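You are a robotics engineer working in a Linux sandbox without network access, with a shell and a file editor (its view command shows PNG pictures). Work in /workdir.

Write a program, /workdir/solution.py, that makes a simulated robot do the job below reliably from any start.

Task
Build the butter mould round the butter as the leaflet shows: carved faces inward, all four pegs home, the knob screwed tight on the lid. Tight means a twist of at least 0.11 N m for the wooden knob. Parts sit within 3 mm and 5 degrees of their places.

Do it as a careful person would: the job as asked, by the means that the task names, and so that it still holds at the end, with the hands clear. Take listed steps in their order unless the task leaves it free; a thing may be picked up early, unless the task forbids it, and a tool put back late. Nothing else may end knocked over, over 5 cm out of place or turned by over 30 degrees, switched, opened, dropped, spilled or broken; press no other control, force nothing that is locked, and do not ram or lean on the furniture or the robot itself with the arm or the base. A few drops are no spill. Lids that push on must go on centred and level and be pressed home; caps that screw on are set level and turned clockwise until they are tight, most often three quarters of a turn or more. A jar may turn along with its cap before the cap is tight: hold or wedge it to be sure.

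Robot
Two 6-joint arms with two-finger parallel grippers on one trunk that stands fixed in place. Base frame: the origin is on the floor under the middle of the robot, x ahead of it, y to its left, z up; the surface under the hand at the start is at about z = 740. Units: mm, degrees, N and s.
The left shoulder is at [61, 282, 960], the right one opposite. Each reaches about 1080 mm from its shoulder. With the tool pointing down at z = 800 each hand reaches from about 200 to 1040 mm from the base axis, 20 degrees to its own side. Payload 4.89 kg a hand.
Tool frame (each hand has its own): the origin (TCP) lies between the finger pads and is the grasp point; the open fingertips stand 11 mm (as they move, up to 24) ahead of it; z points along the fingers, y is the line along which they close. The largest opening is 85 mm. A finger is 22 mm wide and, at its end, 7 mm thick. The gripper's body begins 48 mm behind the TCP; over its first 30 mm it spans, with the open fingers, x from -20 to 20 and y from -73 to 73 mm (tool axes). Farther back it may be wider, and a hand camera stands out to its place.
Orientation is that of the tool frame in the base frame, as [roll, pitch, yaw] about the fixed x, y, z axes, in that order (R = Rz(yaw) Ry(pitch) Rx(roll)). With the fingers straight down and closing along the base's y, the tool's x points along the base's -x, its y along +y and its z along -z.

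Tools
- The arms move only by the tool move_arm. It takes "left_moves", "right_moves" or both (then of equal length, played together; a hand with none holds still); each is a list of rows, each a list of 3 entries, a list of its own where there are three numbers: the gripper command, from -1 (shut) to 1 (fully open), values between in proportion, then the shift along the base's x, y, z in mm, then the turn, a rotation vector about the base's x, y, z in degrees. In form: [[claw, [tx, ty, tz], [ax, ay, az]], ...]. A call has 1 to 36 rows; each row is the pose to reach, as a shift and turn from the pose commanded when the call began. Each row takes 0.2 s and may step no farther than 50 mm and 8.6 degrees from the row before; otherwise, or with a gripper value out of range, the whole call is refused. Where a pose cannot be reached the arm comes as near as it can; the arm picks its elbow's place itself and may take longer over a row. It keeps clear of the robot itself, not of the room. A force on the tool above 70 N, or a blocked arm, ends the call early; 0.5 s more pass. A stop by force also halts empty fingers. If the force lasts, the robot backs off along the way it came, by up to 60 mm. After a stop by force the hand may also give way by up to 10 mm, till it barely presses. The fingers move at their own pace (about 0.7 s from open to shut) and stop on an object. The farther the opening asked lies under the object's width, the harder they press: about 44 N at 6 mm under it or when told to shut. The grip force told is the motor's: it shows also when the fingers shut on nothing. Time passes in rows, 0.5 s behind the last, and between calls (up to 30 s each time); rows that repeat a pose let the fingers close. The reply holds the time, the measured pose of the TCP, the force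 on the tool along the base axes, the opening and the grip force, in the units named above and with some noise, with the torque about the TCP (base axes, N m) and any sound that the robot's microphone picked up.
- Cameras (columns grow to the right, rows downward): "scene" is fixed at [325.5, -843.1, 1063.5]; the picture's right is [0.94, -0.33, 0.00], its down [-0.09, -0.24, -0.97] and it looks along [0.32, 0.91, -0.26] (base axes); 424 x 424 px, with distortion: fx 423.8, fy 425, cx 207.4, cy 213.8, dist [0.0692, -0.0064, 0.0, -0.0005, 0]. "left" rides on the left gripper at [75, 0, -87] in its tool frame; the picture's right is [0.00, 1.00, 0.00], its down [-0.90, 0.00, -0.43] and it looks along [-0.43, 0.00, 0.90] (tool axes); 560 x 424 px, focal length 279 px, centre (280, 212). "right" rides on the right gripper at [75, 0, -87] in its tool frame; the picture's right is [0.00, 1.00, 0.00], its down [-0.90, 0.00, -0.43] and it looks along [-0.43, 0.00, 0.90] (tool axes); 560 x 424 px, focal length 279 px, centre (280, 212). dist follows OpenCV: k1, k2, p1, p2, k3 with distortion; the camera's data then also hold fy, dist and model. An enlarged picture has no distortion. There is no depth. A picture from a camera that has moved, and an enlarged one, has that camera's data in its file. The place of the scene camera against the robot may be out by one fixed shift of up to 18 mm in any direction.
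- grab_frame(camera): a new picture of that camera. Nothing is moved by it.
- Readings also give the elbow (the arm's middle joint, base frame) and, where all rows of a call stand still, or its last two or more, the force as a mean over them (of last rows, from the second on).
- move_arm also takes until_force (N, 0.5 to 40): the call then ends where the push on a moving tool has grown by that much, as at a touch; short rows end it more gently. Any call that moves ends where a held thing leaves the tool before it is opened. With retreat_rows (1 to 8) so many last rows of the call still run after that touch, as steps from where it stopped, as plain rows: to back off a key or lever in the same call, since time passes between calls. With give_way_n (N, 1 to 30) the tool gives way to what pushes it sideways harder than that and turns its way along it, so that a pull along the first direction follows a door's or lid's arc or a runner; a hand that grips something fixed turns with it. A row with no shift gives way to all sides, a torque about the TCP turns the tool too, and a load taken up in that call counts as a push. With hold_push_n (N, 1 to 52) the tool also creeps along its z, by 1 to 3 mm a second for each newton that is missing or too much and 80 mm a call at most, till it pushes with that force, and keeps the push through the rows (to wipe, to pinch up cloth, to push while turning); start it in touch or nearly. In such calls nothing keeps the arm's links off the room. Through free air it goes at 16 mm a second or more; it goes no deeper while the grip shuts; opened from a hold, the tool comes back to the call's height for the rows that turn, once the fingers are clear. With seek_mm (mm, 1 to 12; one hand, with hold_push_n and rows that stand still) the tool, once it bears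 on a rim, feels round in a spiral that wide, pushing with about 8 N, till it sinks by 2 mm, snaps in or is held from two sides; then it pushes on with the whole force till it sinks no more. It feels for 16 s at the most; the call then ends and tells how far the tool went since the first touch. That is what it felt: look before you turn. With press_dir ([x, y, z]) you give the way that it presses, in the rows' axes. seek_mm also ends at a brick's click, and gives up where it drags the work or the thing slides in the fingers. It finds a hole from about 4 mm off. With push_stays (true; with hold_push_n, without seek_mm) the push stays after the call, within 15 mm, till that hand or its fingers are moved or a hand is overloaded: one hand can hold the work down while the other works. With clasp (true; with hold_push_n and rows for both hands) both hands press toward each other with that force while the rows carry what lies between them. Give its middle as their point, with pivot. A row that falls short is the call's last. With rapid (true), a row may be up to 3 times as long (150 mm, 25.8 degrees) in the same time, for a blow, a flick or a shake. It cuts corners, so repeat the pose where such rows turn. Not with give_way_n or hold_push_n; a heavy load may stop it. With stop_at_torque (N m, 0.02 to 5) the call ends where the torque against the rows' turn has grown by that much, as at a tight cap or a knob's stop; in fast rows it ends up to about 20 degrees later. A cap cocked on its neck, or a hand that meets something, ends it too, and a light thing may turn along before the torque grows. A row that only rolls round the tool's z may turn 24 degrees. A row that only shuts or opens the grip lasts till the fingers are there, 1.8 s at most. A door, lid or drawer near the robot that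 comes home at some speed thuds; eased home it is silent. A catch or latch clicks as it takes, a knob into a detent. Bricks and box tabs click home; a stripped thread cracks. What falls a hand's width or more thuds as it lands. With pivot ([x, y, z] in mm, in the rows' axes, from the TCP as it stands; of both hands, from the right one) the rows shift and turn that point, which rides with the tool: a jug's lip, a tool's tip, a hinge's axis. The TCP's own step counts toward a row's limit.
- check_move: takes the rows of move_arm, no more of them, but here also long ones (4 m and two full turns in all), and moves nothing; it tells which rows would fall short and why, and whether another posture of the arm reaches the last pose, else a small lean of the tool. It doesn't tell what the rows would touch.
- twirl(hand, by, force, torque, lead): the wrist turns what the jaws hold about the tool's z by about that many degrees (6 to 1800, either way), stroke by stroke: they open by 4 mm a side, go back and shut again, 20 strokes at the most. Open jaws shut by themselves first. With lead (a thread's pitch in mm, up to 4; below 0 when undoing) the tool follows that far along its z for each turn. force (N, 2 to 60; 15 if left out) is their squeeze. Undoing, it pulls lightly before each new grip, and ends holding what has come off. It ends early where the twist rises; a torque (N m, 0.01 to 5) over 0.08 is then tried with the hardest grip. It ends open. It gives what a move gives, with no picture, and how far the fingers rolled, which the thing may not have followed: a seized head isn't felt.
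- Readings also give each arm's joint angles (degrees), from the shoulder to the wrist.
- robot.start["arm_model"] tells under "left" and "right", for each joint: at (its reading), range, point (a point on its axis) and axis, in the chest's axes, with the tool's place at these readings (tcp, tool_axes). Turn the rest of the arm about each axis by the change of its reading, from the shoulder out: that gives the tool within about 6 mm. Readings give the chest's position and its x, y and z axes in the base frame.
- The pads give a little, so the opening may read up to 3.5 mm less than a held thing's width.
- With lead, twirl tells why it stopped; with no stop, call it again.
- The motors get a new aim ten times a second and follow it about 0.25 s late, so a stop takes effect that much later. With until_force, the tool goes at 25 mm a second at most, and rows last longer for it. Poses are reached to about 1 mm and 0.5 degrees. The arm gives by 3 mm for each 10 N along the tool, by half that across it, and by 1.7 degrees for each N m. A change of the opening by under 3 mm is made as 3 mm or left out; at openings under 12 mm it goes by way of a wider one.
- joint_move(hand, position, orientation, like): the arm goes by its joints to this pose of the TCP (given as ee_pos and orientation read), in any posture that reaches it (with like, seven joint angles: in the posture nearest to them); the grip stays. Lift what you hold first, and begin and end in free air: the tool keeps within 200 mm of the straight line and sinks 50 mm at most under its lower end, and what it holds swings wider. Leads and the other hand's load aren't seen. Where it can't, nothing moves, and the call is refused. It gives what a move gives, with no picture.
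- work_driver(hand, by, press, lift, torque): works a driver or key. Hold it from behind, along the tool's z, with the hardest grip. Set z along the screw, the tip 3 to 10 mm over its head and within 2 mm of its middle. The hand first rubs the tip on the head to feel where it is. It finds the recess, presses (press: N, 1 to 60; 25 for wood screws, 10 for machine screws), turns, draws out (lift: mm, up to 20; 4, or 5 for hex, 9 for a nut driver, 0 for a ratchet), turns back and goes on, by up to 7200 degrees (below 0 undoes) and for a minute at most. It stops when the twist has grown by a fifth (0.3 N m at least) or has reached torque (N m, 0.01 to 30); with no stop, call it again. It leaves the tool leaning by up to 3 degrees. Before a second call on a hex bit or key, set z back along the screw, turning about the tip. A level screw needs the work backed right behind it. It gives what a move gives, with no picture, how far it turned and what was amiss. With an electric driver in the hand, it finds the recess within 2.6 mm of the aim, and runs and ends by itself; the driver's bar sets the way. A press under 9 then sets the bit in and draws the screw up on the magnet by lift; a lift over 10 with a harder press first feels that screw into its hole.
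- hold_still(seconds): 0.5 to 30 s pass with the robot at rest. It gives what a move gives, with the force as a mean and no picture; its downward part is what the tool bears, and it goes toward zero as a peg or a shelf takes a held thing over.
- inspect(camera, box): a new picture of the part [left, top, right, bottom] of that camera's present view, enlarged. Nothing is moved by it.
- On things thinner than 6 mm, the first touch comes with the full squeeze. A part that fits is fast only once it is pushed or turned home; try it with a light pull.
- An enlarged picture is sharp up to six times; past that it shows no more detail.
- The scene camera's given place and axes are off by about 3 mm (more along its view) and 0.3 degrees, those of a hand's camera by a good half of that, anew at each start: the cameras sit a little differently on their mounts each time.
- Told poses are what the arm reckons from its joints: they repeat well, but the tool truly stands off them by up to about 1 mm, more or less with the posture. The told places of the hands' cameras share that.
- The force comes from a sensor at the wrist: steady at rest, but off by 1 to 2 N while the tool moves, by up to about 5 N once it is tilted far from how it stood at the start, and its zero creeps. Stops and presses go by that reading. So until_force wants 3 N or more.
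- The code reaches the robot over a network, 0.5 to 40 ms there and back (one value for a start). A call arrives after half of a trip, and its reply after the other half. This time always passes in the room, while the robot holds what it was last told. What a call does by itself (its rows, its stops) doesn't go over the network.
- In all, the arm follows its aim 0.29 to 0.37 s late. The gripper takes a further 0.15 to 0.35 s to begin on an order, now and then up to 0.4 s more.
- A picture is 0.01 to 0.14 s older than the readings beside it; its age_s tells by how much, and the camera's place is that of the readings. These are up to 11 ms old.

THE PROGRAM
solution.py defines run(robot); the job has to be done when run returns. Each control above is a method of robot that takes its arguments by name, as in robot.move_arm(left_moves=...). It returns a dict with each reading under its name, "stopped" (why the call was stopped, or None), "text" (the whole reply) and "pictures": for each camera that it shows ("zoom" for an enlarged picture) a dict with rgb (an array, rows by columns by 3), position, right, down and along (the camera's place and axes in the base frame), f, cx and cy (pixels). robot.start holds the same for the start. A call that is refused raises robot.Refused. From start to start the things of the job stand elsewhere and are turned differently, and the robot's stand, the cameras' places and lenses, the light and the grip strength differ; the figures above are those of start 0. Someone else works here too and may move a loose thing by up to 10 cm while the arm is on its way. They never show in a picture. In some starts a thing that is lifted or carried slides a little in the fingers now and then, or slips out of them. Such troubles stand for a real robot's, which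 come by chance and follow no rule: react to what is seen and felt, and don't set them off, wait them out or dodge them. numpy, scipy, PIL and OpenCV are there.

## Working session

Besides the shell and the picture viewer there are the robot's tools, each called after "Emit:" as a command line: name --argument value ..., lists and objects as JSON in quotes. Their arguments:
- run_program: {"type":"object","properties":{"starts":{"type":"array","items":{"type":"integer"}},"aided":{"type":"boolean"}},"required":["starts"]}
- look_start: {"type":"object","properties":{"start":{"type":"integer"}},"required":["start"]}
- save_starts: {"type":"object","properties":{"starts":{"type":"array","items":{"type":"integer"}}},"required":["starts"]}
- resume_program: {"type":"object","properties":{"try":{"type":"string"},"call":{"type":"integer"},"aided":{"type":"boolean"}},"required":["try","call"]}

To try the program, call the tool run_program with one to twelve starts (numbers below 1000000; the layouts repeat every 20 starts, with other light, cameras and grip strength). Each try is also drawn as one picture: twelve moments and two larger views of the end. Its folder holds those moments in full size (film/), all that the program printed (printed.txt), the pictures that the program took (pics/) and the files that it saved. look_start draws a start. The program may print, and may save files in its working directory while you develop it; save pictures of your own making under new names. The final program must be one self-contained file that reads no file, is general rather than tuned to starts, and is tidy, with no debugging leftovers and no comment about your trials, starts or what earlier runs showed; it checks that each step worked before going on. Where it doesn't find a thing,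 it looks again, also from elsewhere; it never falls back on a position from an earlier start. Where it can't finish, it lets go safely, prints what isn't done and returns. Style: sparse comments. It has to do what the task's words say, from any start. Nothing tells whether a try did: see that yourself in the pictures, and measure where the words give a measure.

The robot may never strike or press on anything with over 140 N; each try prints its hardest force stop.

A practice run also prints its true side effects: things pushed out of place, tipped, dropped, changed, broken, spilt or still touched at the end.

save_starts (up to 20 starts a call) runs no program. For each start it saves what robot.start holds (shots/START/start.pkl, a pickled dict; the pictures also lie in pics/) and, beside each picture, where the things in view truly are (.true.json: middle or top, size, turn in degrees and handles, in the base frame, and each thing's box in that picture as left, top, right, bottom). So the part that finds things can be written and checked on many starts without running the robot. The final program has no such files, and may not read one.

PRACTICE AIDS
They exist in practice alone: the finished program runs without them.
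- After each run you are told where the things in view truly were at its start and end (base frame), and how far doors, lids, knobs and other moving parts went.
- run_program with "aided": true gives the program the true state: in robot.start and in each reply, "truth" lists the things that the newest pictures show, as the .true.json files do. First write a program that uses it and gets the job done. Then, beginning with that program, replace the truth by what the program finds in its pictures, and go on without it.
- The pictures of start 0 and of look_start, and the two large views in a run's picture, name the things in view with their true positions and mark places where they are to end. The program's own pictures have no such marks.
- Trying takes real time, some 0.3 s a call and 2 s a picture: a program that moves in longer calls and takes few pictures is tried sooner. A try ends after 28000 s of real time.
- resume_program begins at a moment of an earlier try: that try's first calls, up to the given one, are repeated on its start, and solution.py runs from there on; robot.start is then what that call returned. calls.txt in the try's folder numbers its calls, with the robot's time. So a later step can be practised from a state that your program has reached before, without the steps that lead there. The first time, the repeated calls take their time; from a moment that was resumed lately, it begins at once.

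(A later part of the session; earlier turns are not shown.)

Emit:
run_program --starts '[4,17,33,35,22,24,34,36,18,20,30,31]' --aided true

```text
start 4: the program ran to its end; ended at 898 s after 432 calls; force stops 0; side effects: none; picture: runs/036_start4/film.png
truly, at the start (base frame, mm): marble bed middle [553.0, 5.0, 756.0], turned -29.0 degrees; end board middle [442.0, -236.0, 785.0], turned 0.0 degrees; carved side middle [598.0, 272.0, 785.0], turned -110.0 degrees; end board middle [498.0, -236.0, 785.0], turned 0.0 degrees; carved side middle [651.0, 254.0, 785.0], turned -110.0 degrees; locking peg middle [706.0, -183.0, 785.0], turned -88.0 degrees; locking peg middle [707.0, -231.0, 785.0], turned -88.0 degrees; locking peg middle [708.0, -279.0, 785.0], turned -88.0 degrees; locking peg middle [710.0, -327.0, 785.0], turned -88.0 degrees; cold butter middle [409.0, 250.0, 771.0], turned -78.0 degrees; mould lid middle [551.0, -387.0, 757.0], turned -11.0 degrees; wooden knob middle [757.0, -484.0, 759.0], turned 177.0 degrees; short draining stand middle [470.0, -236.0, 750.0], turned -90.0 degrees; peg block middle [708.0, -255.0, 760.0], turned -88.0 degrees; long draining stand middle [625.0, 263.0, 750.0], turned -110.0 degrees; blue dish middle [409.0, 250.0, 746.0], turned -78.0 degrees
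truly, at the end (base frame, mm): marble bed middle [553.0, 5.0, 756.0], turned -29.0 degrees; end board middle [493.0, 37.0, 800.0], turned -29.0 degrees; carved side middle [535.0, -27.0, 800.0], turned 151.0 degrees; end board middle [612.0, -29.0, 800.0], turned -29.0 degrees; carved side middle [570.0, 36.0, 800.0], turned -29.0 degrees; locking peg middle [469.0, -7.0, 819.0], turned 151.0 degrees; locking peg middle [588.0, -73.0, 820.0], turned -29.0 degrees; locking peg middle [637.0, 16.0, 820.0], turned -29.0 degrees; locking peg middle [517.0, 82.0, 819.0], turned -29.0 degrees; cold butter middle [554.0, 5.0, 800.0], turned -29.0 degrees; mould lid middle [554.0, 4.0, 844.0], turned -28.0 degrees; wooden knob middle [554.0, 4.0, 869.0], turned -122.0 degrees; blue dish middle [409.0, 250.0, 746.0], turned -78.0 degrees; short draining stand middle [470.0, -236.0, 750.0], turned -90.0 degrees
Trying again: the carved side slipped out of the fingers
Trying again: the carved side slipped out of the fingers
The mould is built.

start 17: the program ran to its end; ended at 808 s after 384 calls; force stops 0; side effects: none; picture: runs/036_start17/film.png
truly, at the start (base frame, mm): marble bed middle [609.0, 7.0, 756.0], turned 164.0 degrees; end board middle [593.0, -277.0, 785.0], turned 17.0 degrees; carved side middle [676.0, 321.0, 785.0], turned -115.0 degrees; end board middle [647.0, -260.0, 785.0], turned 17.0 degrees; carved side middle [726.0, 298.0, 785.0], turned -115.0 degrees; locking peg middle [720.0, -183.0, 785.0], turned -90.0 degrees; locking peg middle [720.0, -231.0, 785.0], turned -90.0 degrees; locking peg middle [720.0, -279.0, 785.0], turned -90.0 degrees; locking peg middle [720.0, -327.0, 785.0], turned -90.0 degrees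; cold butter middle [496.0, 274.0, 771.0], turned -72.0 degrees; mould lid middle [771.0, -441.0, 757.0], turned 25.0 degrees; wooden knob middle [441.0, -262.0, 759.0], turned -156.0 degrees; long draining stand middle [701.0, 309.0, 750.0], turned -115.0 degrees; blue dish middle [496.0, 274.0, 746.0], turned -72.0 degrees; short draining stand middle [620.0, -269.0, 750.0], turned -73.0 degrees; peg block middle [720.0, -255.0, 760.0], turned -90.0 degrees
truly, at the end (base frame, mm): marble bed middle [609.0, 7.0, 756.0], turned 164.0 degrees; end board middle [543.0, 26.0, 800.0], turned 164.0 degrees; carved side middle [598.0, -27.0, 800.0], turned 164.0 degrees; end board middle [674.0, -12.0, 800.0], turned 164.0 degrees; carved side middle [619.0, 42.0, 800.0], turned -16.0 degrees; locking peg middle [529.0, -23.0, 819.0], turned 163.0 degrees; locking peg middle [558.0, 75.0, 819.0], turned 163.0 degrees; locking peg middle [688.0, 37.0, 819.0], turned -16.0 degrees; locking peg middle [660.0, -60.0, 819.0], turned -16.0 degrees; cold butter middle [609.0, 7.0, 800.0], turned -16.0 degrees; mould lid middle [608.0, 7.0, 844.0], turned -17.0 degrees; wooden knob middle [608.0, 7.0, 869.0], turned -142.0 degrees; blue dish middle [496.0, 274.0, 746.0], turned -72.0 degrees
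Trying again: the carved side slipped out of the fingers
The mould is built.

start 33: the program ran to its end; ended at 840 s after 459 calls; force stops 0; side effects: none; picture: runs/036_start33/film.png
truly, at the start (base frame, mm): marble bed middle [502.0, -104.0, 756.0], turned 145.0 degrees; end board middle [509.0, -355.0, 785.0], turned 0.0 degrees; carved side middle [685.0, 192.0, 785.0], turned -76.0 degrees; end board middle [565.0, -355.0, 785.0], turned 0.0 degrees; carved side middle [739.0, 206.0, 785.0], turned -76.0 degrees; locking peg middle [711.0, -311.0, 785.0], turned -92.0 degrees; locking peg middle [709.0, -359.0, 785.0], turned -92.0 degrees; locking peg middle [707.0, -407.0, 785.0], turned -92.0 degrees; locking peg middle [705.0, -455.0, 785.0], turned -92.0 degrees; cold butter middle [508.0, 169.0, 771.0], turned -77.0 degrees; mould lid middle [519.0, -525.0, 757.0], turned -46.0 degrees; wooden knob middle [771.0, -193.0, 759.0], turned 65.0 degrees; short draining stand middle [537.0, -355.0, 750.0], turned -90.0 degrees; blue dish middle [508.0, 169.0, 746.0], turned -77.0 degrees; long draining stand middle [712.0, 199.0, 750.0], turned -76.0 degrees; peg block middle [708.0, -383.0, 760.0], turned -92.0 degrees
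truly, at the end (base frame, mm): marble bed middle [502.0, -104.0, 756.0], turned 145.0 degrees; end board middle [446.0, -65.0, 800.0], turned 145.0 degrees; carved side middle [481.0, -134.0, 800.0], turned 145.0 degrees; end board middle [558.0, -143.0, 800.0], turned 145.0 degrees; carved side middle [524.0, -74.0, 800.0], turned -35.0 degrees; locking peg middle [417.0, -106.0, 819.0], turned -35.0 degrees; locking peg middle [587.0, -102.0, 819.0], turned -35.0 degrees; locking peg middle [528.0, -184.0, 819.0], turned 145.0 degrees; locking peg middle [475.0, -23.0, 820.0], turned -35.0 degrees; cold butter middle [502.0, -104.0, 800.0], turned -35.0 degrees; mould lid middle [502.0, -103.0, 844.0], turned -36.0 degrees; wooden knob middle [502.0, -103.0, 876.0], turned -96.0 degrees; short draining stand middle [537.0, -355.0, 750.0], turned -90.0 degrees
Trying again: the peg slipped out of the fingers
Trying again: the peg slipped out of the fingers
Trying again: the lid slipped out of the fingers
Trying again: the knob slipped out of the fingers
Stopped: experiment ends at twirl
Not in place: knob

start 35: the program ran to its end; ended at 855 s after 456 calls; force stops 0; side effects: none; picture: runs/036_start35/film.png
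truly, at the start (base frame, mm): marble bed middle [461.0, -42.0, 756.0], turned -75.0 degrees; end board middle [587.0, -284.0, 785.0], turned 7.0 degrees; carved side middle [716.0, 209.0, 785.0], turned -84.0 degrees; end board middle [642.0, -277.0, 785.0], turned 7.0 degrees; carved side middle [771.0, 215.0, 785.0], turned -84.0 degrees; locking peg middle [717.0, -244.0, 785.0], turned -92.0 degrees; locking peg middle [716.0, -292.0, 785.0], turned -92.0 degrees; locking peg middle [715.0, -340.0, 785.0], turned -92.0 degrees; locking peg middle [713.0, -388.0, 785.0], turned -92.0 degrees; cold butter middle [584.0, 245.0, 771.0], turned -76.0 degrees; mould lid middle [604.0, -533.0, 757.0], turned 179.0 degrees; wooden knob middle [740.0, -175.0, 759.0], turned 67.0 degrees; blue dish middle [584.0, 245.0, 746.0], turned -76.0 degrees; long draining stand middle [744.0, 212.0, 750.0], turned -84.0 degrees; short draining stand middle [614.0, -280.0, 750.0], turned -83.0 degrees; peg block middle [715.0, -316.0, 760.0], turned -92.0 degrees
truly, at the end (base frame, mm): marble bed middle [461.0, -42.0, 756.0], turned -75.0 degrees; end board middle [477.0, -108.0, 800.0], turned 105.0 degrees; carved side middle [424.0, -52.0, 800.0], turned 105.0 degrees; end board middle [442.0, 23.0, 800.0], turned 105.0 degrees; carved side middle [495.0, -33.0, 800.0], turned -75.0 degrees; locking peg middle [491.0, 36.0, 819.0], turned -75.0 degrees; locking peg middle [428.0, -121.0, 820.0], turned -75.0 degrees; locking peg middle [393.0, 10.0, 820.0], turned 105.0 degrees; locking peg middle [526.0, -95.0, 820.0], turned -75.0 degrees; cold butter middle [461.0, -42.0, 800.0], turned -74.0 degrees; mould lid middle [460.0, -43.0, 844.0], turned -77.0 degrees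; wooden knob middle [460.0, -43.0, 876.0], turned -78.0 degrees; short draining stand middle [614.0, -280.0, 750.0], turned -83.0 degrees
Trying again: the peg slipped out of the fingers
Trying again: the peg slipped out of the fingers
Trying again: the knob slipped out of the fingers
Trying again: the right arm cannot reach its place
Stopped: experiment ends at twirl
Not in place: knob

start 22: the program ran to its end; ended at 716 s after 373 calls; force stops 0; side effects: none; picture: runs/036_start22/film.png
truly, at the start (base frame, mm): marble bed middle [726.0, 20.0, 756.0], turned 172.0 degrees; end board middle [614.0, -246.0, 785.0], turned -23.0 degrees; carved side middle [718.0, 310.0, 785.0], turned -96.0 degrees; end board middle [666.0, -267.0, 785.0], turned -23.0 degrees; carved side middle [774.0, 304.0, 785.0], turned -96.0 degrees; locking peg middle [810.0, -136.0, 785.0], turned -90.0 degrees; locking peg middle [810.0, -184.0, 785.0], turned -90.0 degrees; locking peg middle [809.0, -232.0, 785.0], turned -90.0 degrees; locking peg middle [809.0, -280.0, 785.0], turned -90.0 degrees; cold butter middle [616.0, 227.0, 771.0], turned -96.0 degrees; mould lid middle [841.0, -431.0, 757.0], turned 90.0 degrees; wooden knob middle [663.0, -479.0, 759.0], turned 74.0 degrees; short draining stand middle [640.0, -256.0, 750.0], turned -113.0 degrees; peg block middle [810.0, -208.0, 760.0], turned -90.0 degrees; blue dish middle [616.0, 227.0, 746.0], turned -96.0 degrees; long draining stand middle [746.0, 307.0, 750.0], turned -96.0 degrees
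truly, at the end (base frame, mm): marble bed middle [726.0, 20.0, 756.0], turned 172.0 degrees; end board middle [794.0, 10.0, 800.0], turned -8.0 degrees; carved side middle [721.0, -17.0, 800.0], turned 172.0 degrees; end board middle [660.0, 29.0, 800.0], turned -8.0 degrees; carved side middle [732.0, 56.0, 800.0], turned -8.0 degrees; locking peg middle [787.0, -40.0, 819.0], turned 172.0 degrees; locking peg middle [667.0, 79.0, 819.0], turned -8.0 degrees; locking peg middle [653.0, -21.0, 819.0], turned 172.0 degrees; locking peg middle [801.0, 60.0, 819.0], turned 172.0 degrees; cold butter middle [727.0, 20.0, 800.0], turned -8.0 degrees; mould lid middle [841.0, -431.0, 757.0], turned 90.0 degrees; wooden knob middle [663.0, -479.0, 759.0], turned 74.0 degrees
Trying again: the peg slipped out of the fingers
Trying again: the peg slipped out of the fingers
Stopped: experiment ends
Not in place: lid, knob

start 24: the program ran to its end; ended at 758 s after 400 calls; force stops 0; side effects: none; picture: runs/036_start24/film.png
truly, at the start (base frame, mm): marble bed middle [553.0, 5.0, 756.0], turned -29.0 degrees; end board middle [442.0, -236.0, 785.0], turned 0.0 degrees; carved side middle [598.0, 273.0, 785.0], turned -110.0 degrees; end board middle [498.0, -236.0, 785.0], turned 0.0 degrees; carved side middle [651.0, 254.0, 785.0], turned -110.0 degrees; locking peg middle [706.0, -183.0, 785.0], turned -88.0 degrees; locking peg middle [707.0, -231.0, 785.0], turned -88.0 degrees; locking peg middle [708.0, -279.0, 785.0], turned -88.0 degrees; locking peg middle [710.0, -327.0, 785.0], turned -88.0 degrees; cold butter middle [409.0, 250.0, 771.0], turned -78.0 degrees; mould lid middle [551.0, -387.0, 757.0], turned -11.0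 degrees; wooden knob middle [757.0, -484.0, 759.0], turned 177.0 degrees; long draining stand middle [625.0, 263.0, 750.0], turned -110.0 degrees; short draining stand middle [470.0, -236.0, 750.0], turned -90.0 degrees; peg block middle [708.0, -255.0, 760.0], turned -88.0 degrees; blue dish middle [409.0, 250.0, 746.0], turned -78.0 degrees
truly, at the end (base frame, mm): marble bed middle [553.0, 5.0, 756.0], turned -29.0 degrees; end board middle [612.0, -28.0, 800.0], turned -30.0 degrees; carved side middle [535.0, -27.0, 800.0], turned 151.0 degrees; end board middle [493.0, 38.0, 800.0], turned -29.0 degrees; carved side middle [571.0, 37.0, 800.0], turned -29.0 degrees; locking peg middle [638.0, 17.0, 819.0], turned 151.0 degrees; locking peg middle [469.0, -6.0, 819.0], turned -29.0 degrees; locking peg middle [518.0, 82.0, 819.0], turned 151.0 degrees; locking peg middle [587.0, -71.0, 819.0], turned -29.0 degrees; cold butter middle [554.0, 6.0, 800.0], turned -29.0 degrees; mould lid middle [551.0, -387.0, 757.0], turned -11.0 degrees; wooden knob middle [757.0, -484.0, 759.0], turned 177.0 degrees; blue dish middle [409.0, 250.0, 746.0], turned -78.0 degrees; short draining stand middle [470.0, -236.0, 750.0], turned -90.0 degrees
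Trying again: the peg slipped out of the fingers
Trying again: the peg slipped out of the fingers
Trying again: the peg slipped out of the fingers
Trying again: the fingers did not get round the peg
Stopped: experiment ends
Not in place: lid, knob

start 34: the program ran to its end; ended at 1364 s after 644 calls; force stops 2, the hardest at 84 N; side effects: none; picture: runs/036_start34/film.png
truly, at the start (base frame, mm): marble bed middle [546.0, 4.0, 756.0], turned -13.0 degrees; end board middle [484.0, -217.0, 785.0], turned -36.0 degrees; carved side middle [630.0, 282.0, 785.0], turned -92.0 degrees; end board middle [529.0, -250.0, 785.0], turned -36.0 degrees; carved side middle [686.0, 280.0, 785.0], turned -92.0 degrees; locking peg middle [630.0, -172.0, 785.0], turned -89.0 degrees; locking peg middle [631.0, -220.0, 785.0], turned -89.0 degrees; locking peg middle [632.0, -268.0, 785.0], turned -89.0 degrees; locking peg middle [634.0, -316.0, 785.0], turned -89.0 degrees; cold butter middle [462.0, 231.0, 771.0], turned -117.0 degrees; mould lid middle [732.0, -446.0, 757.0], turned -160.0 degrees; wooden knob middle [506.0, -447.0, 759.0], turned 21.0 degrees; short draining stand middle [507.0, -234.0, 750.0], turned -126.0 degrees; peg block middle [632.0, -244.0, 760.0], turned -89.0 degrees; blue dish middle [462.0, 231.0, 746.0], turned -117.0 degrees; long draining stand middle [658.0, 281.0, 750.0], turned -92.0 degrees
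truly, at the end (base frame, mm): marble bed middle [546.0, 4.0, 756.0], turned -13.0 degrees; end board middle [480.0, 20.0, 800.0], turned -13.0 degrees; carved side middle [538.0, -33.0, 800.0], turned 167.0 degrees; end board middle [612.0, -12.0, 800.0], turned -13.0 degrees; carved side middle [554.0, 40.0, 800.0], turned -14.0 degrees; locking peg middle [594.0, -195.0, 751.0], turned 87.0 degrees; locking peg middle [624.0, 37.0, 819.0], turned 166.0 degrees; locking peg middle [492.0, 69.0, 819.0], turned -14.0 degrees; locking peg middle [601.0, -62.0, 819.0], turned 167.0 degrees; cold butter middle [547.0, 3.0, 800.0], turned 167.0 degrees; mould lid middle [732.0, -446.0, 757.0], turned -160.0 degrees; wooden knob middle [506.0, -447.0, 759.0], turned 21.0 degrees; blue dish middle [462.0, 231.0, 746.0], turned -117.0 degrees; short draining stand middle [511.0, -221.0, 750.0], turned -125.0 degrees
Trying again: the peg slipped out of the fingers
Trying again: the peg slipped out of the fingers
Trying again: the peg slipped out of the fingers
Trying again: the peg does not go into its place
Trying again: the fingers did not get round the peg
Trying again: the fingers did not get round the peg
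Trying again: the fingers did not get round the peg
Trying again: the fingers did not get round the peg
Trying again: the fingers did not get round the peg
Trying again: the fingers did not get round the peg
Trying again: the right arm was stopped: stopped in row 2 (right hand): the force on the tool passed its limit at 84 N (the readings are from after the stop); the commanded pose is now the measured one
Trying again: the right arm was stopped: stopped in row 2 (right hand): the force on the tool passed its limit at 79 N (the readings are from after the stop); the commanded pose is now the measured one
Trying again: the fingers did not get round the peg
Trying again: the fingers did not get round the peg
Trying again: the fingers did not get round the peg
Trying again: the fingers did not get round the peg
Stopped: experiment out of time
Not in place: peg +1 +1, lid, knob

start 36: the program ran to its end; ended at 935 s after 489 calls; force stops 0; side effects: none; picture: runs/036_start36/film.png
truly, at the start (base frame, mm): marble bed middle [504.0, 26.0, 756.0], turned -13.0 degrees; end board middle [589.0, -248.0, 785.0], turned -20.0 degrees; carved side middle [683.0, 215.0, 785.0], turned -96.0 degrees; end board middle [641.0, -268.0, 785.0], turned -20.0 degrees; carved side middle [739.0, 208.0, 785.0], turned -96.0 degrees; locking peg middle [736.0, -139.0, 785.0], turned -97.0 degrees; locking peg middle [730.0, -187.0, 785.0], turned -97.0 degrees; locking peg middle [725.0, -235.0, 785.0], turned -97.0 degrees; locking peg middle [719.0, -283.0, 785.0], turned -97.0 degrees; cold butter middle [517.0, 291.0, 771.0], turned -84.0 degrees; mould lid middle [482.0, -288.0, 757.0], turned 98.0 degrees; wooden knob middle [773.0, -478.0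, 759.0], turned -95.0 degrees; short draining stand middle [615.0, -258.0, 750.0], turned -110.0 degrees; peg block middle [727.0, -211.0, 760.0], turned -97.0 degrees; long draining stand middle [711.0, 211.0, 750.0], turned -96.0 degrees; blue dish middle [517.0, 291.0, 746.0], turned -84.0 degrees
truly, at the end (base frame, mm): marble bed middle [504.0, 26.0, 756.0], turned -13.0 degrees; end board middle [570.0, 12.0, 800.0], turned -13.0 degrees; carved side middle [495.0, -10.0, 800.0], turned 168.0 degrees; end board middle [437.0, 41.0, 800.0], turned -14.0 degrees; carved side middle [513.0, 63.0, 800.0], turned -12.0 degrees; locking peg middle [425.0, -9.0, 819.0], turned 166.0 degrees; locking peg middle [449.0, 90.0, 819.0], turned -12.0 degrees; locking peg middle [582.0, 62.0, 819.0], turned 168.0 degrees; locking peg middle [558.0, -37.0, 819.0], turned 168.0 degrees; cold butter middle [504.0, 27.0, 800.0], turned -13.0 degrees; mould lid middle [482.0, -288.0, 757.0], turned 98.0 degrees; wooden knob middle [773.0, -478.0, 759.0], turned -95.0 degrees; blue dish middle [517.0, 291.0, 746.0], turned -84.0 degrees
Trying again: the peg slipped out of the fingers
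Trying again: the peg slipped out of the fingers
Trying again: the right arm cannot reach its place
Trying again: the fingers did not get round the peg
Trying again: the fingers did not get round the peg
Trying again: the fingers did not get round the peg
Stopped: experiment ends
Not in place: lid, knob

start 18: the program ran to its end; ended at 556 s after 297 calls; force stops 0; side effects: none; picture: runs/036_start18/film.png
truly, at the start (base frame, mm): marble bed middle [474.0, -6.0, 756.0], turned 94.0 degrees; end board middle [466.0, -265.0, 785.0], turned 24.0 degrees; carved side middle [593.0, 234.0, 785.0], turned -89.0 degrees; end board middle [517.0, -242.0, 785.0], turned 24.0 degrees; carved side middle [649.0, 235.0, 785.0], turned -89.0 degrees; locking peg middle [640.0, -103.0, 785.0], turned -100.0 degrees; locking peg middle [632.0, -150.0, 785.0], turned -100.0 degrees; locking peg middle [624.0, -198.0, 785.0], turned -100.0 degrees; locking peg middle [616.0, -245.0, 785.0], turned -100.0 degrees; cold butter middle [459.0, 258.0, 771.0], turned -84.0 degrees; mould lid middle [691.0, -422.0, 757.0], turned 133.0 degrees; wooden knob middle [703.0, -232.0, 759.0], turned -86.0 degrees; long draining stand middle [621.0, 235.0, 750.0], turned -89.0 degrees; short draining stand middle [491.0, -253.0, 750.0], turned -66.0 degrees; peg block middle [628.0, -174.0, 760.0], turned -100.0 degrees; blue dish middle [459.0, 258.0, 746.0], turned -84.0 degrees
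truly, at the end (base frame, mm): marble bed middle [474.0, -6.0, 756.0], turned 94.0 degrees; end board middle [478.0, -74.0, 800.0], turned 94.0 degrees; carved side middle [510.0, -4.0, 800.0], turned 94.0 degrees; end board middle [469.0, 62.0, 800.0], turned 94.0 degrees; carved side middle [438.0, -8.0, 800.0], turned -86.0 degrees; locking peg middle [640.0, -103.0, 785.0], turned -100.0 degrees; locking peg middle [632.0, -150.0, 785.0], turned -100.0 degrees; locking peg middle [624.0, -198.0, 785.0], turned -100.0 degrees; locking peg middle [616.0, -245.0, 785.0], turned -100.0 degrees; cold butter middle [475.0, -6.0, 800.0], turned -86.0 degrees; mould lid middle [691.0, -422.0, 757.0], turned 133.0 degrees; wooden knob middle [703.0, -232.0, 759.0], turned -86.0 degrees; blue dish middle [451.0, 257.0, 746.0], turned -89.0 degrees; short draining stand middle [491.0, -253.0, 750.0], turned -66.0 degrees
Trying again: the carved side slipped out of the fingers
Trying again: the carved side slipped out of the fingers
Stopped: experiment ends
Not in place: peg +1 +1, peg +1 -1, peg -1 +1, peg -1 -1, lid, knob

start 20: the program ran to its end; ended at 693 s after 347 calls; force stops 0; side effects: none; picture: runs/036_start20/film.png
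truly, at the start (base frame, mm): marble bed middle [653.0, 62.0, 756.0], turned 68.0 degrees; end board middle [535.0, -211.0, 785.0], turned -21.0 degrees; carved side middle [724.0, 331.0, 785.0], turned -99.0 degrees; end board middle [587.0, -231.0, 785.0], turned -21.0 degrees; carved side middle [780.0, 323.0, 785.0], turned -99.0 degrees; locking peg middle [714.0, -171.0, 785.0], turned -91.0 degrees; locking peg middle [712.0, -219.0, 785.0], turned -91.0 degrees; locking peg middle [711.0, -267.0, 785.0], turned -91.0 degrees; locking peg middle [710.0, -315.0, 785.0], turned -91.0 degrees; cold butter middle [537.0, 344.0, 771.0], turned -115.0 degrees; mould lid middle [452.0, -344.0, 757.0], turned -17.0 degrees; wooden knob middle [843.0, -272.0, 759.0], turned -132.0 degrees; short draining stand middle [561.0, -221.0, 750.0], turned -111.0 degrees; peg block middle [712.0, -243.0, 760.0], turned -91.0 degrees; blue dish middle [537.0, 344.0, 746.0], turned -115.0 degrees; long draining stand middle [752.0, 327.0, 750.0], turned -99.0 degrees
truly, at the end (base frame, mm): marble bed middle [653.0, 62.0, 756.0], turned 68.0 degrees; end board middle [678.0, 125.0, 800.0], turned -112.0 degrees; carved side middle [686.0, 49.0, 800.0], turned -112.0 degrees; end board middle [627.0, 0.0, 800.0], turned -113.0 degrees; carved side middle [619.0, 77.0, 800.0], turned 68.0 degrees; locking peg middle [714.0, -171.0, 785.0], turned -91.0 degrees; locking peg middle [712.0, -219.0, 785.0], turned -91.0 degrees; locking peg middle [711.0, -267.0, 785.0], turned -91.0 degrees; locking peg middle [710.0, -315.0, 785.0], turned -91.0 degrees; cold butter middle [653.0, 62.0, 800.0], turned -113.0 degrees; mould lid middle [452.0, -344.0, 757.0], turned -17.0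 degrees; wooden knob middle [843.0, -272.0, 759.0], turned -132.0 degrees; blue dish middle [537.0, 344.0, 746.0], turned -115.0 degrees
Trying again: the carved side slipped out of the fingers
Trying again: the carved side slipped out of the fingers
Trying again: the fingers did not get round the carved side
Stopped: experiment ends
Not in place: peg +1 +1, peg +1 -1, peg -1 +1, peg -1 -1, lid, knob

start 30: the program ran to its end; ended at 575 s after 316 calls; force stops 0; side effects: none; picture: runs/036_start30/film.png
truly, at the start (base frame, mm): marble bed middle [544.0, -91.0, 756.0], turned -168.0 degrees; end board middle [487.0, -337.0, 785.0], turned -13.0 degrees; carved side middle [654.0, 197.0, 785.0], turned -77.0 degrees; end board middle [542.0, -350.0, 785.0], turned -13.0 degrees; carved side middle [708.0, 209.0, 785.0], turned -77.0 degrees; locking peg middle [668.0, -248.0, 785.0], turned -96.0 degrees; locking peg middle [663.0, -296.0, 785.0], turned -96.0 degrees; locking peg middle [659.0, -344.0, 785.0], turned -96.0 degrees; locking peg middle [654.0, -392.0, 785.0], turned -96.0 degrees; cold butter middle [448.0, 159.0, 771.0], turned -56.0 degrees; mould lid middle [623.0, -533.0, 757.0], turned 136.0 degrees; wooden knob middle [782.0, -300.0, 759.0], turned 59.0 degrees; short draining stand middle [514.0, -344.0, 750.0], turned -103.0 degrees; peg block middle [661.0, -320.0, 760.0], turned -96.0 degrees; blue dish middle [448.0, 159.0, 746.0], turned -56.0 degrees; long draining stand middle [681.0, 203.0, 750.0], turned -77.0 degrees
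truly, at the end (base frame, mm): marble bed middle [544.0, -91.0, 756.0], turned -168.0 degrees; end board middle [610.0, -76.0, 800.0], turned 12.0 degrees; carved side middle [536.0, -56.0, 800.0], turned 12.0 degrees; end board middle [478.0, -105.0, 800.0], turned 12.0 degrees; carved side middle [552.0, -126.0, 800.0], turned -168.0 degrees; locking peg middle [668.0, -248.0, 785.0], turned -96.0 degrees; locking peg middle [663.0, -296.0, 785.0], turned -96.0 degrees; locking peg middle [659.0, -344.0, 785.0], turned -96.0 degrees; locking peg middle [654.0, -392.0, 785.0], turned -96.0 degrees; cold butter middle [543.0, -92.0, 800.0], turned 13.0 degrees; mould lid middle [623.0, -533.0, 757.0], turned 136.0 degrees; wooden knob middle [782.0, -300.0, 759.0], turned 59.0 degrees; short draining stand middle [514.0, -344.0, 750.0], turned -103.0 degrees; peg block middle [661.0, -320.0, 760.0], turned -96.0 degrees
Trying again: the carved side slipped out of the fingers
Trying again: the carved side slipped out of the fingers
Stopped: experiment ends
Not in place: peg +1 +1, peg +1 -1, peg -1 +1, peg -1 -1, lid, knob

start 31: the program ran to its end; ended at 628 s after 343 calls; force stops 0; side effects: none; picture: runs/036_start31/film.png
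truly, at the start (base frame, mm): marble bed middle [656.0, -71.0, 756.0], turned 90.0 degrees; end board middle [553.0, -298.0, 785.0], turned 31.0 degrees; carved side middle [693.0, 250.0, 785.0], turned -57.0 degrees; end board middle [601.0, -269.0, 785.0], turned 31.0 degrees; carved side middle [740.0, 280.0, 785.0], turned -57.0 degrees; locking peg middle [714.0, -252.0, 785.0], turned -95.0 degrees; locking peg middle [710.0, -300.0, 785.0], turned -95.0 degrees; locking peg middle [706.0, -347.0, 785.0], turned -95.0 degrees; locking peg middle [702.0, -395.0, 785.0], turned -95.0 degrees; cold butter middle [522.0, 226.0, 771.0], turned -128.0 degrees; mould lid middle [529.0, -464.0, 757.0], turned 77.0 degrees; wooden knob middle [824.0, -271.0, 759.0], turned -59.0 degrees; short draining stand middle [577.0, -283.0, 750.0], turned -59.0 degrees; peg block middle [708.0, -324.0, 760.0], turned -95.0 degrees; long draining stand middle [716.0, 265.0, 750.0], turned -57.0 degrees; blue dish middle [522.0, 226.0, 746.0], turned -128.0 degrees
truly, at the end (base frame, mm): marble bed middle [656.0, -71.0, 756.0], turned 90.0 degrees; end board middle [655.0, -4.0, 800.0], turned 90.0 degrees; carved side middle [619.0, -71.0, 800.0], turned 90.0 degrees; end board middle [656.0, -139.0, 800.0], turned 90.0 degrees; carved side middle [691.0, -72.0, 800.0], turned -90.0 degrees; locking peg middle [714.0, -252.0, 785.0], turned -95.0 degrees; locking peg middle [710.0, -300.0, 785.0], turned -95.0 degrees; locking peg middle [706.0, -347.0, 785.0], turned -95.0 degrees; locking peg middle [702.0, -395.0, 785.0], turned -95.0 degrees; cold butter middle [657.0, -71.0, 800.0], turned 90.0 degrees; mould lid middle [529.0, -464.0, 757.0], turned 77.0 degrees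; wooden knob middle [824.0, -271.0, 759.0], turned -59.0 degrees; short draining stand middle [577.0, -283.0, 750.0], turned -59.0 degrees; blue dish middle [522.0, 226.0, 746.0], turned -128.0 degrees
Trying again: the carved side slipped out of the fingers
Trying again: the carved side slipped out of the fingers
Stopped: experiment ends
Not in place: peg +1 +1, peg +1 -1, peg -1 +1, peg -1 -1, lid, knob
```

```bash
cd /workdir; awk '/INJECTED DROP peg/{f=1} f' runs/036_start34/log.txt | grep -v -E "fit (BED|END|SIDE|BUTTER)|^    end|^> (review|choose|survey|add_)|feel short -?0\.[0-9]  off|search|1030\.|1029\." | cut -c1-190 | awk '/plan .* direct True grip (3|4)[0-9]/{f=1} f' | head -120
```

```text
    plan 89 right [ 522.3 -193.8  766.4  -86.4   90. ] direct True grip 46 w 22 lean 45 tilt 45
  view 59 t=603 call 304 right at [ 551.2 -297.2  811.5  -74.6   44.8] w 34.4 ff 0.1 f 704
    fit PEG    0.77/104 d [-0.1  0.4  0.  -0.  -0.  -0.3] err [-0.5  0.5  0.4] yaw 78.3 tilt 90
    grip 0.0 -> w 22.0 ff 33.9
  view 60 t=619 call 313 right at [596.  -83.3 931.4  76.4  45. ] w 22.0 ff 33.7 f 279
    feel short 31.3 STOP off [ 0.   0.1 31.3] F [-0.3, -0.3, -0.1] call 315
  view 61 t=624 call 318 right at [595.7 -80.9 931.   76.4  45. ] w 22.0 ff 33.4 f 279
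    feel short 31.2 STOP off [-0.1  0.2 31.2] F [-0.1, -0.2, 0.2] call 320
  view 62 t=629 call 323 right at [595.6 -81.2 931.4  76.4  45. ] w 22.0 ff 33.4 f 279
    feel short 31.5 STOP off [-0.1 -0.1 31.5] F [-0.6, -0.1, 0.2] call 325
  view 63 t=634 call 328 right at [595.7 -81.1 931.5  76.4  45. ] w 22.0 ff 33.2 f 279
    feel short 31.3 STOP off [ 0.6 -0.4 31.3] F [-0.3, -0.3, 0.2] call 330
  view 64 t=639 call 333 right at [595.6 -81.2 931.6  76.4  45. ] w 22.0 ff 34.1 f 279
    feel short 31.3 STOP off [ 0.3  0.1 31.3] F [-0.2, -0.6, -0.7] call 335
  view 65 t=644 call 338 right at [595.6 -80.9 931.   76.4  45. ] w 22.0 ff 33.5 f 279
    feel short 31.2 STOP off [ 0.7  0.2 31.2] F [-0.2, -0.2, -0.3] call 340
  view 66 t=650 call 343 right at [595.6 -80.7 931.3  76.4  45. ] w 22.0 ff 34.3 f 279
    feel short 31.3 STOP off [ 0.1  0.2 31.3] F [-0.5, -0.4, -0.3] call 345
  view 67 t=655 call 348 right at [596.6 -81.3 931.2  76.4  45. ] w 22.0 ff 34.0 f 279
    feel short 31.0 STOP off [ 0.1 -0.2 31. ] F [0.2, -0.4, 0.0] call 350
Trying again: the peg does not go into its place
> set_aside right t=658 call 351 real 2105
    put down at [ 331.1 -289.2  745.5 -118.9   90. ] hand [ 413.7 -289.2  766.3   -0.    45. ]
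  view 68 t=675 call 357 right at [ 413.7 -289.3  811.4   -0.2   45.1] w 22.0 ff 33.7 f 279
    feel short 15.5 STOP off [ 0.7 -0.4 15.5] F [0.5, -1.0, 1.2] call 360
    grip 33.0 -> w 32.8 ff 0.0
    plan 34 right [ 331.1 -289.2  745.5 -118.9   90. ] direct True grip 34 w 22 lean 45 tilt 45
  view 69 t=685 call 364 right at [ 431.7 -289.1  797.7   -0.2   45.2] w 32.8 ff 0.0 f 712
    fit PEG    0.66/102 d [-1.9  0.2 -0.  -0.   0.  -0.3] err [-1.2 -0.  -0.5] yaw -29.2 tilt 90
    grip 0.0 -> w 22.0 ff 33.9
  view 70 t=700 call 373 right at [596.1 -81.6 918.3  76.5  45. ] w 22.0 ff 33.6 f 279
    feel short 17.6 STOP off [ 0.6 -0.5 17.6] F [-0.8, -1.9, 1.8] call 377
    grip 33.0 -> w 32.8 ff 0.0
  view 71 t=721 call 383 right at [545.3   4.1 954.7 -13.5   0.2] w 84.8 ff 0.1 f 279
    fit PEG    0.85/46 d [-1.1 -0.1  0.   0.   0.  -0.5] err [-0.1 -0.3  0.3] yaw -0.6 tilt 0
    fit PEG    0.78/46 d [-0.4  0.7  0.   0.   0.  -0.3] err [-0.2  0.3  0.3] yaw -0.8 tilt 0
    leads [ 581.3 -166.6  743.3  -87.9   71.9] err [0.2 0.  0.3] yaw -50.9 tilt 73 [ 548.5 -283.2  745.5   44.7   90. ] err [-1.5  0.7 -0.5] yaw 81.7 tilt 90
    plan 164 right [ 581.3 -166.6  743.3  -87.9   71.9] direct True grip 24 w 11 lean 35 tilt 42
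  view 76 t=764 call 397 right at [ 554.5 -267.3  812.1  -87.8   41.7] w 25.6 ff 0.2 f 716
    fit PEG    0.76/102 d [-0.6  0.5  0.   0.  -0.  -1.2] err [-0.4  0.5  0.3] yaw -52.1 tilt 73
    feel short 7.3 STOP off [-2.1 -4.   5.8] F [0.0, -0.4, -1.0] call 399
Trying again: the fingers did not get round the peg
    leads [ 584.3 -161.8  743.3  -92.1   74.2] err [ 0.4 -0.3  0.8] yaw -54.1 tilt 75 [ 549.  -282.8  745.5 -110.4   90. ] err [-0.8  1.  -0.5] yaw -72.4 tilt 90
    plan 206 right [ 584.3 -161.8  743.3  -92.1   74.2] direct True grip 29 w 11 lean 45 tilt 36
  view 81 t=805 call 413 right at [ 550.8 -254.7  813.7   87.9   35.5] w 24.4 ff 0.0 f 1065
    fit PEG    0.85/52 d [-0.3  0.4  0.   0.   0.   0.2] err [0.  0.  0.8] yaw -53.9 tilt 75
    feel short 11.2 STOP off [-3.7 -4.8  9.5] F [0.7, 0.3, 1.4] call 415
Trying again: the fingers did not get round the peg
    leads [ 587.1 -159.6  743.3   86.8   75.1] err [-0.3 -0.2  0.2] yaw -55.2 tilt 75 [ 549.  -282.4  745.5 -135.8   90. ] err [-0.3  0.9 -0.5] yaw 82.2 tilt 90
    plan 209 right [ 549.  -282.4  745.5 -135.8   90. ] direct False grip 68 w 7.4 lean 125 tilt 35
  view 86 t=852 call 430 right at [ 538.6 -295.8  797.5   52.2   34.8] w 21.6 ff 0.1 f 1010
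    fit PEG    0.73/110 d [ 1.1  0.6  0.  -0.  -0.   0.2] err [ 0.9  1.5 -0.5] yaw 82.3 tilt 90
    feel short 13.4 STOP off [-4.5 -6.3 10.9] F [-0.4, -0.4, -0.5] call 432
Trying again: the fingers did not get round the peg
    leads [ 587.1 -159.7  743.3  -91.7   73.2] err [ 0.1 -0.1  1.4] yaw -53.7 tilt 75 [ 548.8 -282.9  745.5   51.2   90. ] err [-0.2  0.2 -0.5] yaw 89.2 tilt 90
    plan 236 right [ 548.8 -282.9  745.5   51.2   90. ] direct False grip 74 w 7.4 lean 125 tilt 35
  view 91 t=904 call 448 right at [ 538.2 -295.8  797.6 -128.8   35. ] w 21.1 ff 0.2 f 676
    fit PEG    0.75/101 d [ 0.9  0.5  0.   0.   0.  -0.2] err [ 0.7  0.7 -0.5] yaw 89.0 tilt 90
    feel short 13.6 STOP off [-5.1 -6.1 11. ] F [0.3, 0.0, 0.5] call 450
Trying again: the fingers did not get round the peg
    leads [ 588.  -159.2  743.3   88.7   73.3] err [ 0.1 -0.6  1.4] yaw -53.3 tilt 75 [ 548.9 -283.2  745.5    4.1   90. ] err [-1.2 -0.  -0.5] yaw 42.1 tilt 90
    plan 249 left [ 588.  -159.2  743.3   88.7   73.3] direct True grip 21 w 11 lean 55 tilt 30
  view 96 t=947 call 465 left at [ 551.3 -240.   818.4  -91.    29.6] w 24.8 ff 0.0 f 657
    fit PEG    0.78/95 d [-0.3 -0.1  0.  -0.  -0.  -1.1] err [-0.2 -0.7  1.4] yaw -54.3 tilt 75
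    feel short 8.3 STOP off [-3.3 -1.9  7.4] F [-0.1, 2.2, 0.2] call 467
Trying again: the fingers did not get round the peg
    leads [ 590.8 -157.3  743.3   87.8   73.9] err [-0.1  0.2 -0.1] yaw -53.2 tilt 74 [ 549.  -282.4  745.5  -63.    90. ] err [-0.8  0.5 -0.5] yaw -24.0 tilt 90
    plan 252 right [ 590.8 -157.3  743.3   87.8   73.9] direct True grip 3 w 11 lean 24 tilt 52
  view 101 t=999 call 483 right at [ 562.  -266.5  801.8  -92.5   52.5] w 27.6 ff 0.0 f 763
    fit PEG    0.79/98 d [ 0.2  1.   0.   0.  -0.  -0.1] err [ 0.1  1.2 -0.1] yaw -53.3 tilt 74
    feel short 14.9 STOP off [ -3.9 -10.6   9.7] F [-0.6, -0.2, 0.1] call 485
Trying again: the fingers did not get round the peg
    leads [ 591.6 -156.6  743.3  -93.6   74.7] err [-0.1 -0.2  0.4] yaw -54.6 tilt 75 [ 549.4 -281.9  745.5   67.9   90. ] err [-0.5  1.1 -0.5] yaw -73.1 tilt 90
    plan 235 right [ 549.4 -281.9  745.5   67.9   90. ] direct False grip 70 w 7.4 lean 90 tilt 0
  view 106 t=1033 call 498 right at [ 561.1 -266.9  800.7   51.3    0.3] w 21.6 ff 0.1 f 708
    fit PEG    0.72/113 d [ 0.3 -0.5 -0.   0.  -0.  -0.2] err [-0.2  0.6 -0.5] yaw -73.3 tilt 90
    grip 0.0 -> w 7.1 ff 33.9
> set_aside right t=1040 call 503 real 3139
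    put down at [ 417.3 -357.3  745.5 -118.9   90. ] hand [ 436.1 -357.3  766.2   -0.     0. ]
  view 107 t=1046 call 507 right at [ 435.5 -357.   811.4    0.     0.4] w 7.1 ff 33.6 f 279
    feel short 13.9 STOP off [-0.1  0.3 13.9] F [0.2, -0.4, 0.8] call 510
    grip 18.4 -> w 18.1 ff 0.0
    plan 40 right [ 417.3 -357.3  745.5 -118.9   90. ] direct True grip 46 w 22 lean 45 tilt 45
  view 108 t=1068 call 518 right at [ 524.7 -357.4  790.4    0.    44.7] w 34.0 ff 0.1 f 704
    fit PEG    0.76/104 d [-0.3  0.4  0.   0.   0.  -0.3] err [-0.5  0.1 -0.5] yaw -29.2 tilt 90
    grip 0.0 -> w 22.0 ff 33.6
  view 109 t=1082 call 527 right at [486.5  49.2 932.1  76.6  45.1] w 22.0 ff 33.8 f 279
    feel short 19.0 STOP off [ 0.5  0.1 19. ] F [0.1, 0.4, 2.3] call 531
    grip 33.0 -> w 32.8 ff 0.1
  view 110 t=1102 call 537 right at [545.5   3.5 955.4 -13.5   0.5] w 85.3 ff 0.0 f 279
    fit PEG    0.82/46 d [ 0.3  0.2  0.   0.   0.  -0.2] err [-0.3 -0.4  0.3] yaw -0.8 tilt 0
    fit PEG    0.81/47 d [-0.3  0.2  0.   0.   0.  -0.1] err [0.3 0.  0.3] yaw -0.9 tilt 0
    fit PEG    0.76/33 d [-0.4  0.7  0.   0.   0.  -0.2] err [-0.2  0.5  0.3] yaw 0.3 tilt 0
    leads [ 595.6 -156.6  750.6   86.4   89. ] err [-0.8 -0.1  0.3] yaw -0.6 tilt 90
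    plan 160 right [ 595.6 -156.6  750.6   86.4   89. ] direct True grip 23 w 11 lean 45 tilt 44
  view 115 t=1139 call 551 right at [ 586.  -267.8  797.8  -93.5   44.1] w 24.8 ff 0.0 f 683
    fit PEG    0.83/99 d [ 0.6  0.7  0.  -0.  -0.  -1. ] err [-0.3  0.6  0.3] yaw -1.6 tilt 90
    !! call 554 t 1142.6 move_arm ['stops so far: 1, the hardest at 84 N', 'stopped in row 2 (right hand): the force on the tool passed its limit at 84 N (the readings are from after the sto
Trying again: the right arm was stopped: stopped in row 2 (right hand): the force on the tool passed its limit at 84 N (the readings are from after the stop); the commanded pose is now the m
    !! call 555 t 1144.2 move_arm ['stops so far: 1, the hardest at 84 N'] 85.3 24.8
    !! call 556 t 1147.2 move_arm ['stops so far: 1, the hardest at 84 N'] 85.3 85.3
  view 116 t=1147 call 557 right at [ 631.9  -96.4 1028.8 -121.3    0.7] w 85.3 ff 0.1 f 279
    !! call 558 t 1150.8 move_arm ['stops so far: 1, the hardest at 84 N'] 85.3 85.3
    !! call 560 t 1154.2 move_arm ['stops so far: 1, the hardest at 84 N'] 85.3 85.3
    !! call 562 t 1157.8 move_arm ['stops so far: 1, the hardest at 84 N'] 85.3 85.3
    leads [ 596.2 -157.2  751.   -94.2   90. ] err [-0.6 -0.6  0. ] yaw -1.2 tilt 90
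    plan 138 right [ 596.2 -157.2  751.   -94.2   90. ] direct True grip 29 w 11 lean 45 tilt 45
    !! call 564 t 1164.9 move_arm ['stops so far: 1, the hardest at 84 N'] 85.3 25.2
    !! call 565 t 1172.3 move_arm ['stops so far: 1, the hardest at 84 N'] 85.3 25.2
    !! call 566 t 1173.6 move_arm ['stops so far: 1, the hardest at 84 N'] 85.3 25.2
  view 120 t=1174 call 567 right at [ 588.2 -269.   796.9   84.9   45.3] w 25.2 ff 0.0 f 1056
    fit PEG    0.88/52 d [ 0.3  2.9  0.  -0.   0.  -0.1] err [-0.3  2.3  0. ] yaw -1.3 tilt 90
    !! call 568 t 1174.8 move_arm ['stops so far: 1, the hardest at 84 N'] 85.3 25.6
    !! call 569 t 1175.8 move_arm ['stops so far: 2, the hardest at 84 N', 'stopped in row 2 (right hand): the force on the tool passed its limit at 79 N (the readings are from after the sto
Trying again: the right arm was stopped: stopped in row 2 (right hand): the force on the tool passed its limit at 79 N (the readings are from after the stop); the commanded pose is now the m
    !! call 570 t 1177.5 move_arm ['stops so far: 2, the hardest at 84 N'] 85.3 25.2
    !! call 571 t 1182.5 move_arm ['stops so far: 2, the hardest at 84 N'] 85.3 85.3
    !! call 572 t 1185.9 move_arm ['stops so far: 2, the hardest at 84 N'] 85.3 85.3
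    !! call 574 t 1189.4 move_arm ['stops so far: 2, the hardest at 84 N'] 85.3 85.3
    !! call 576 t 1193.0 move_arm ['stops so far: 2, the hardest at 84 N'] 85.3 85.3
```

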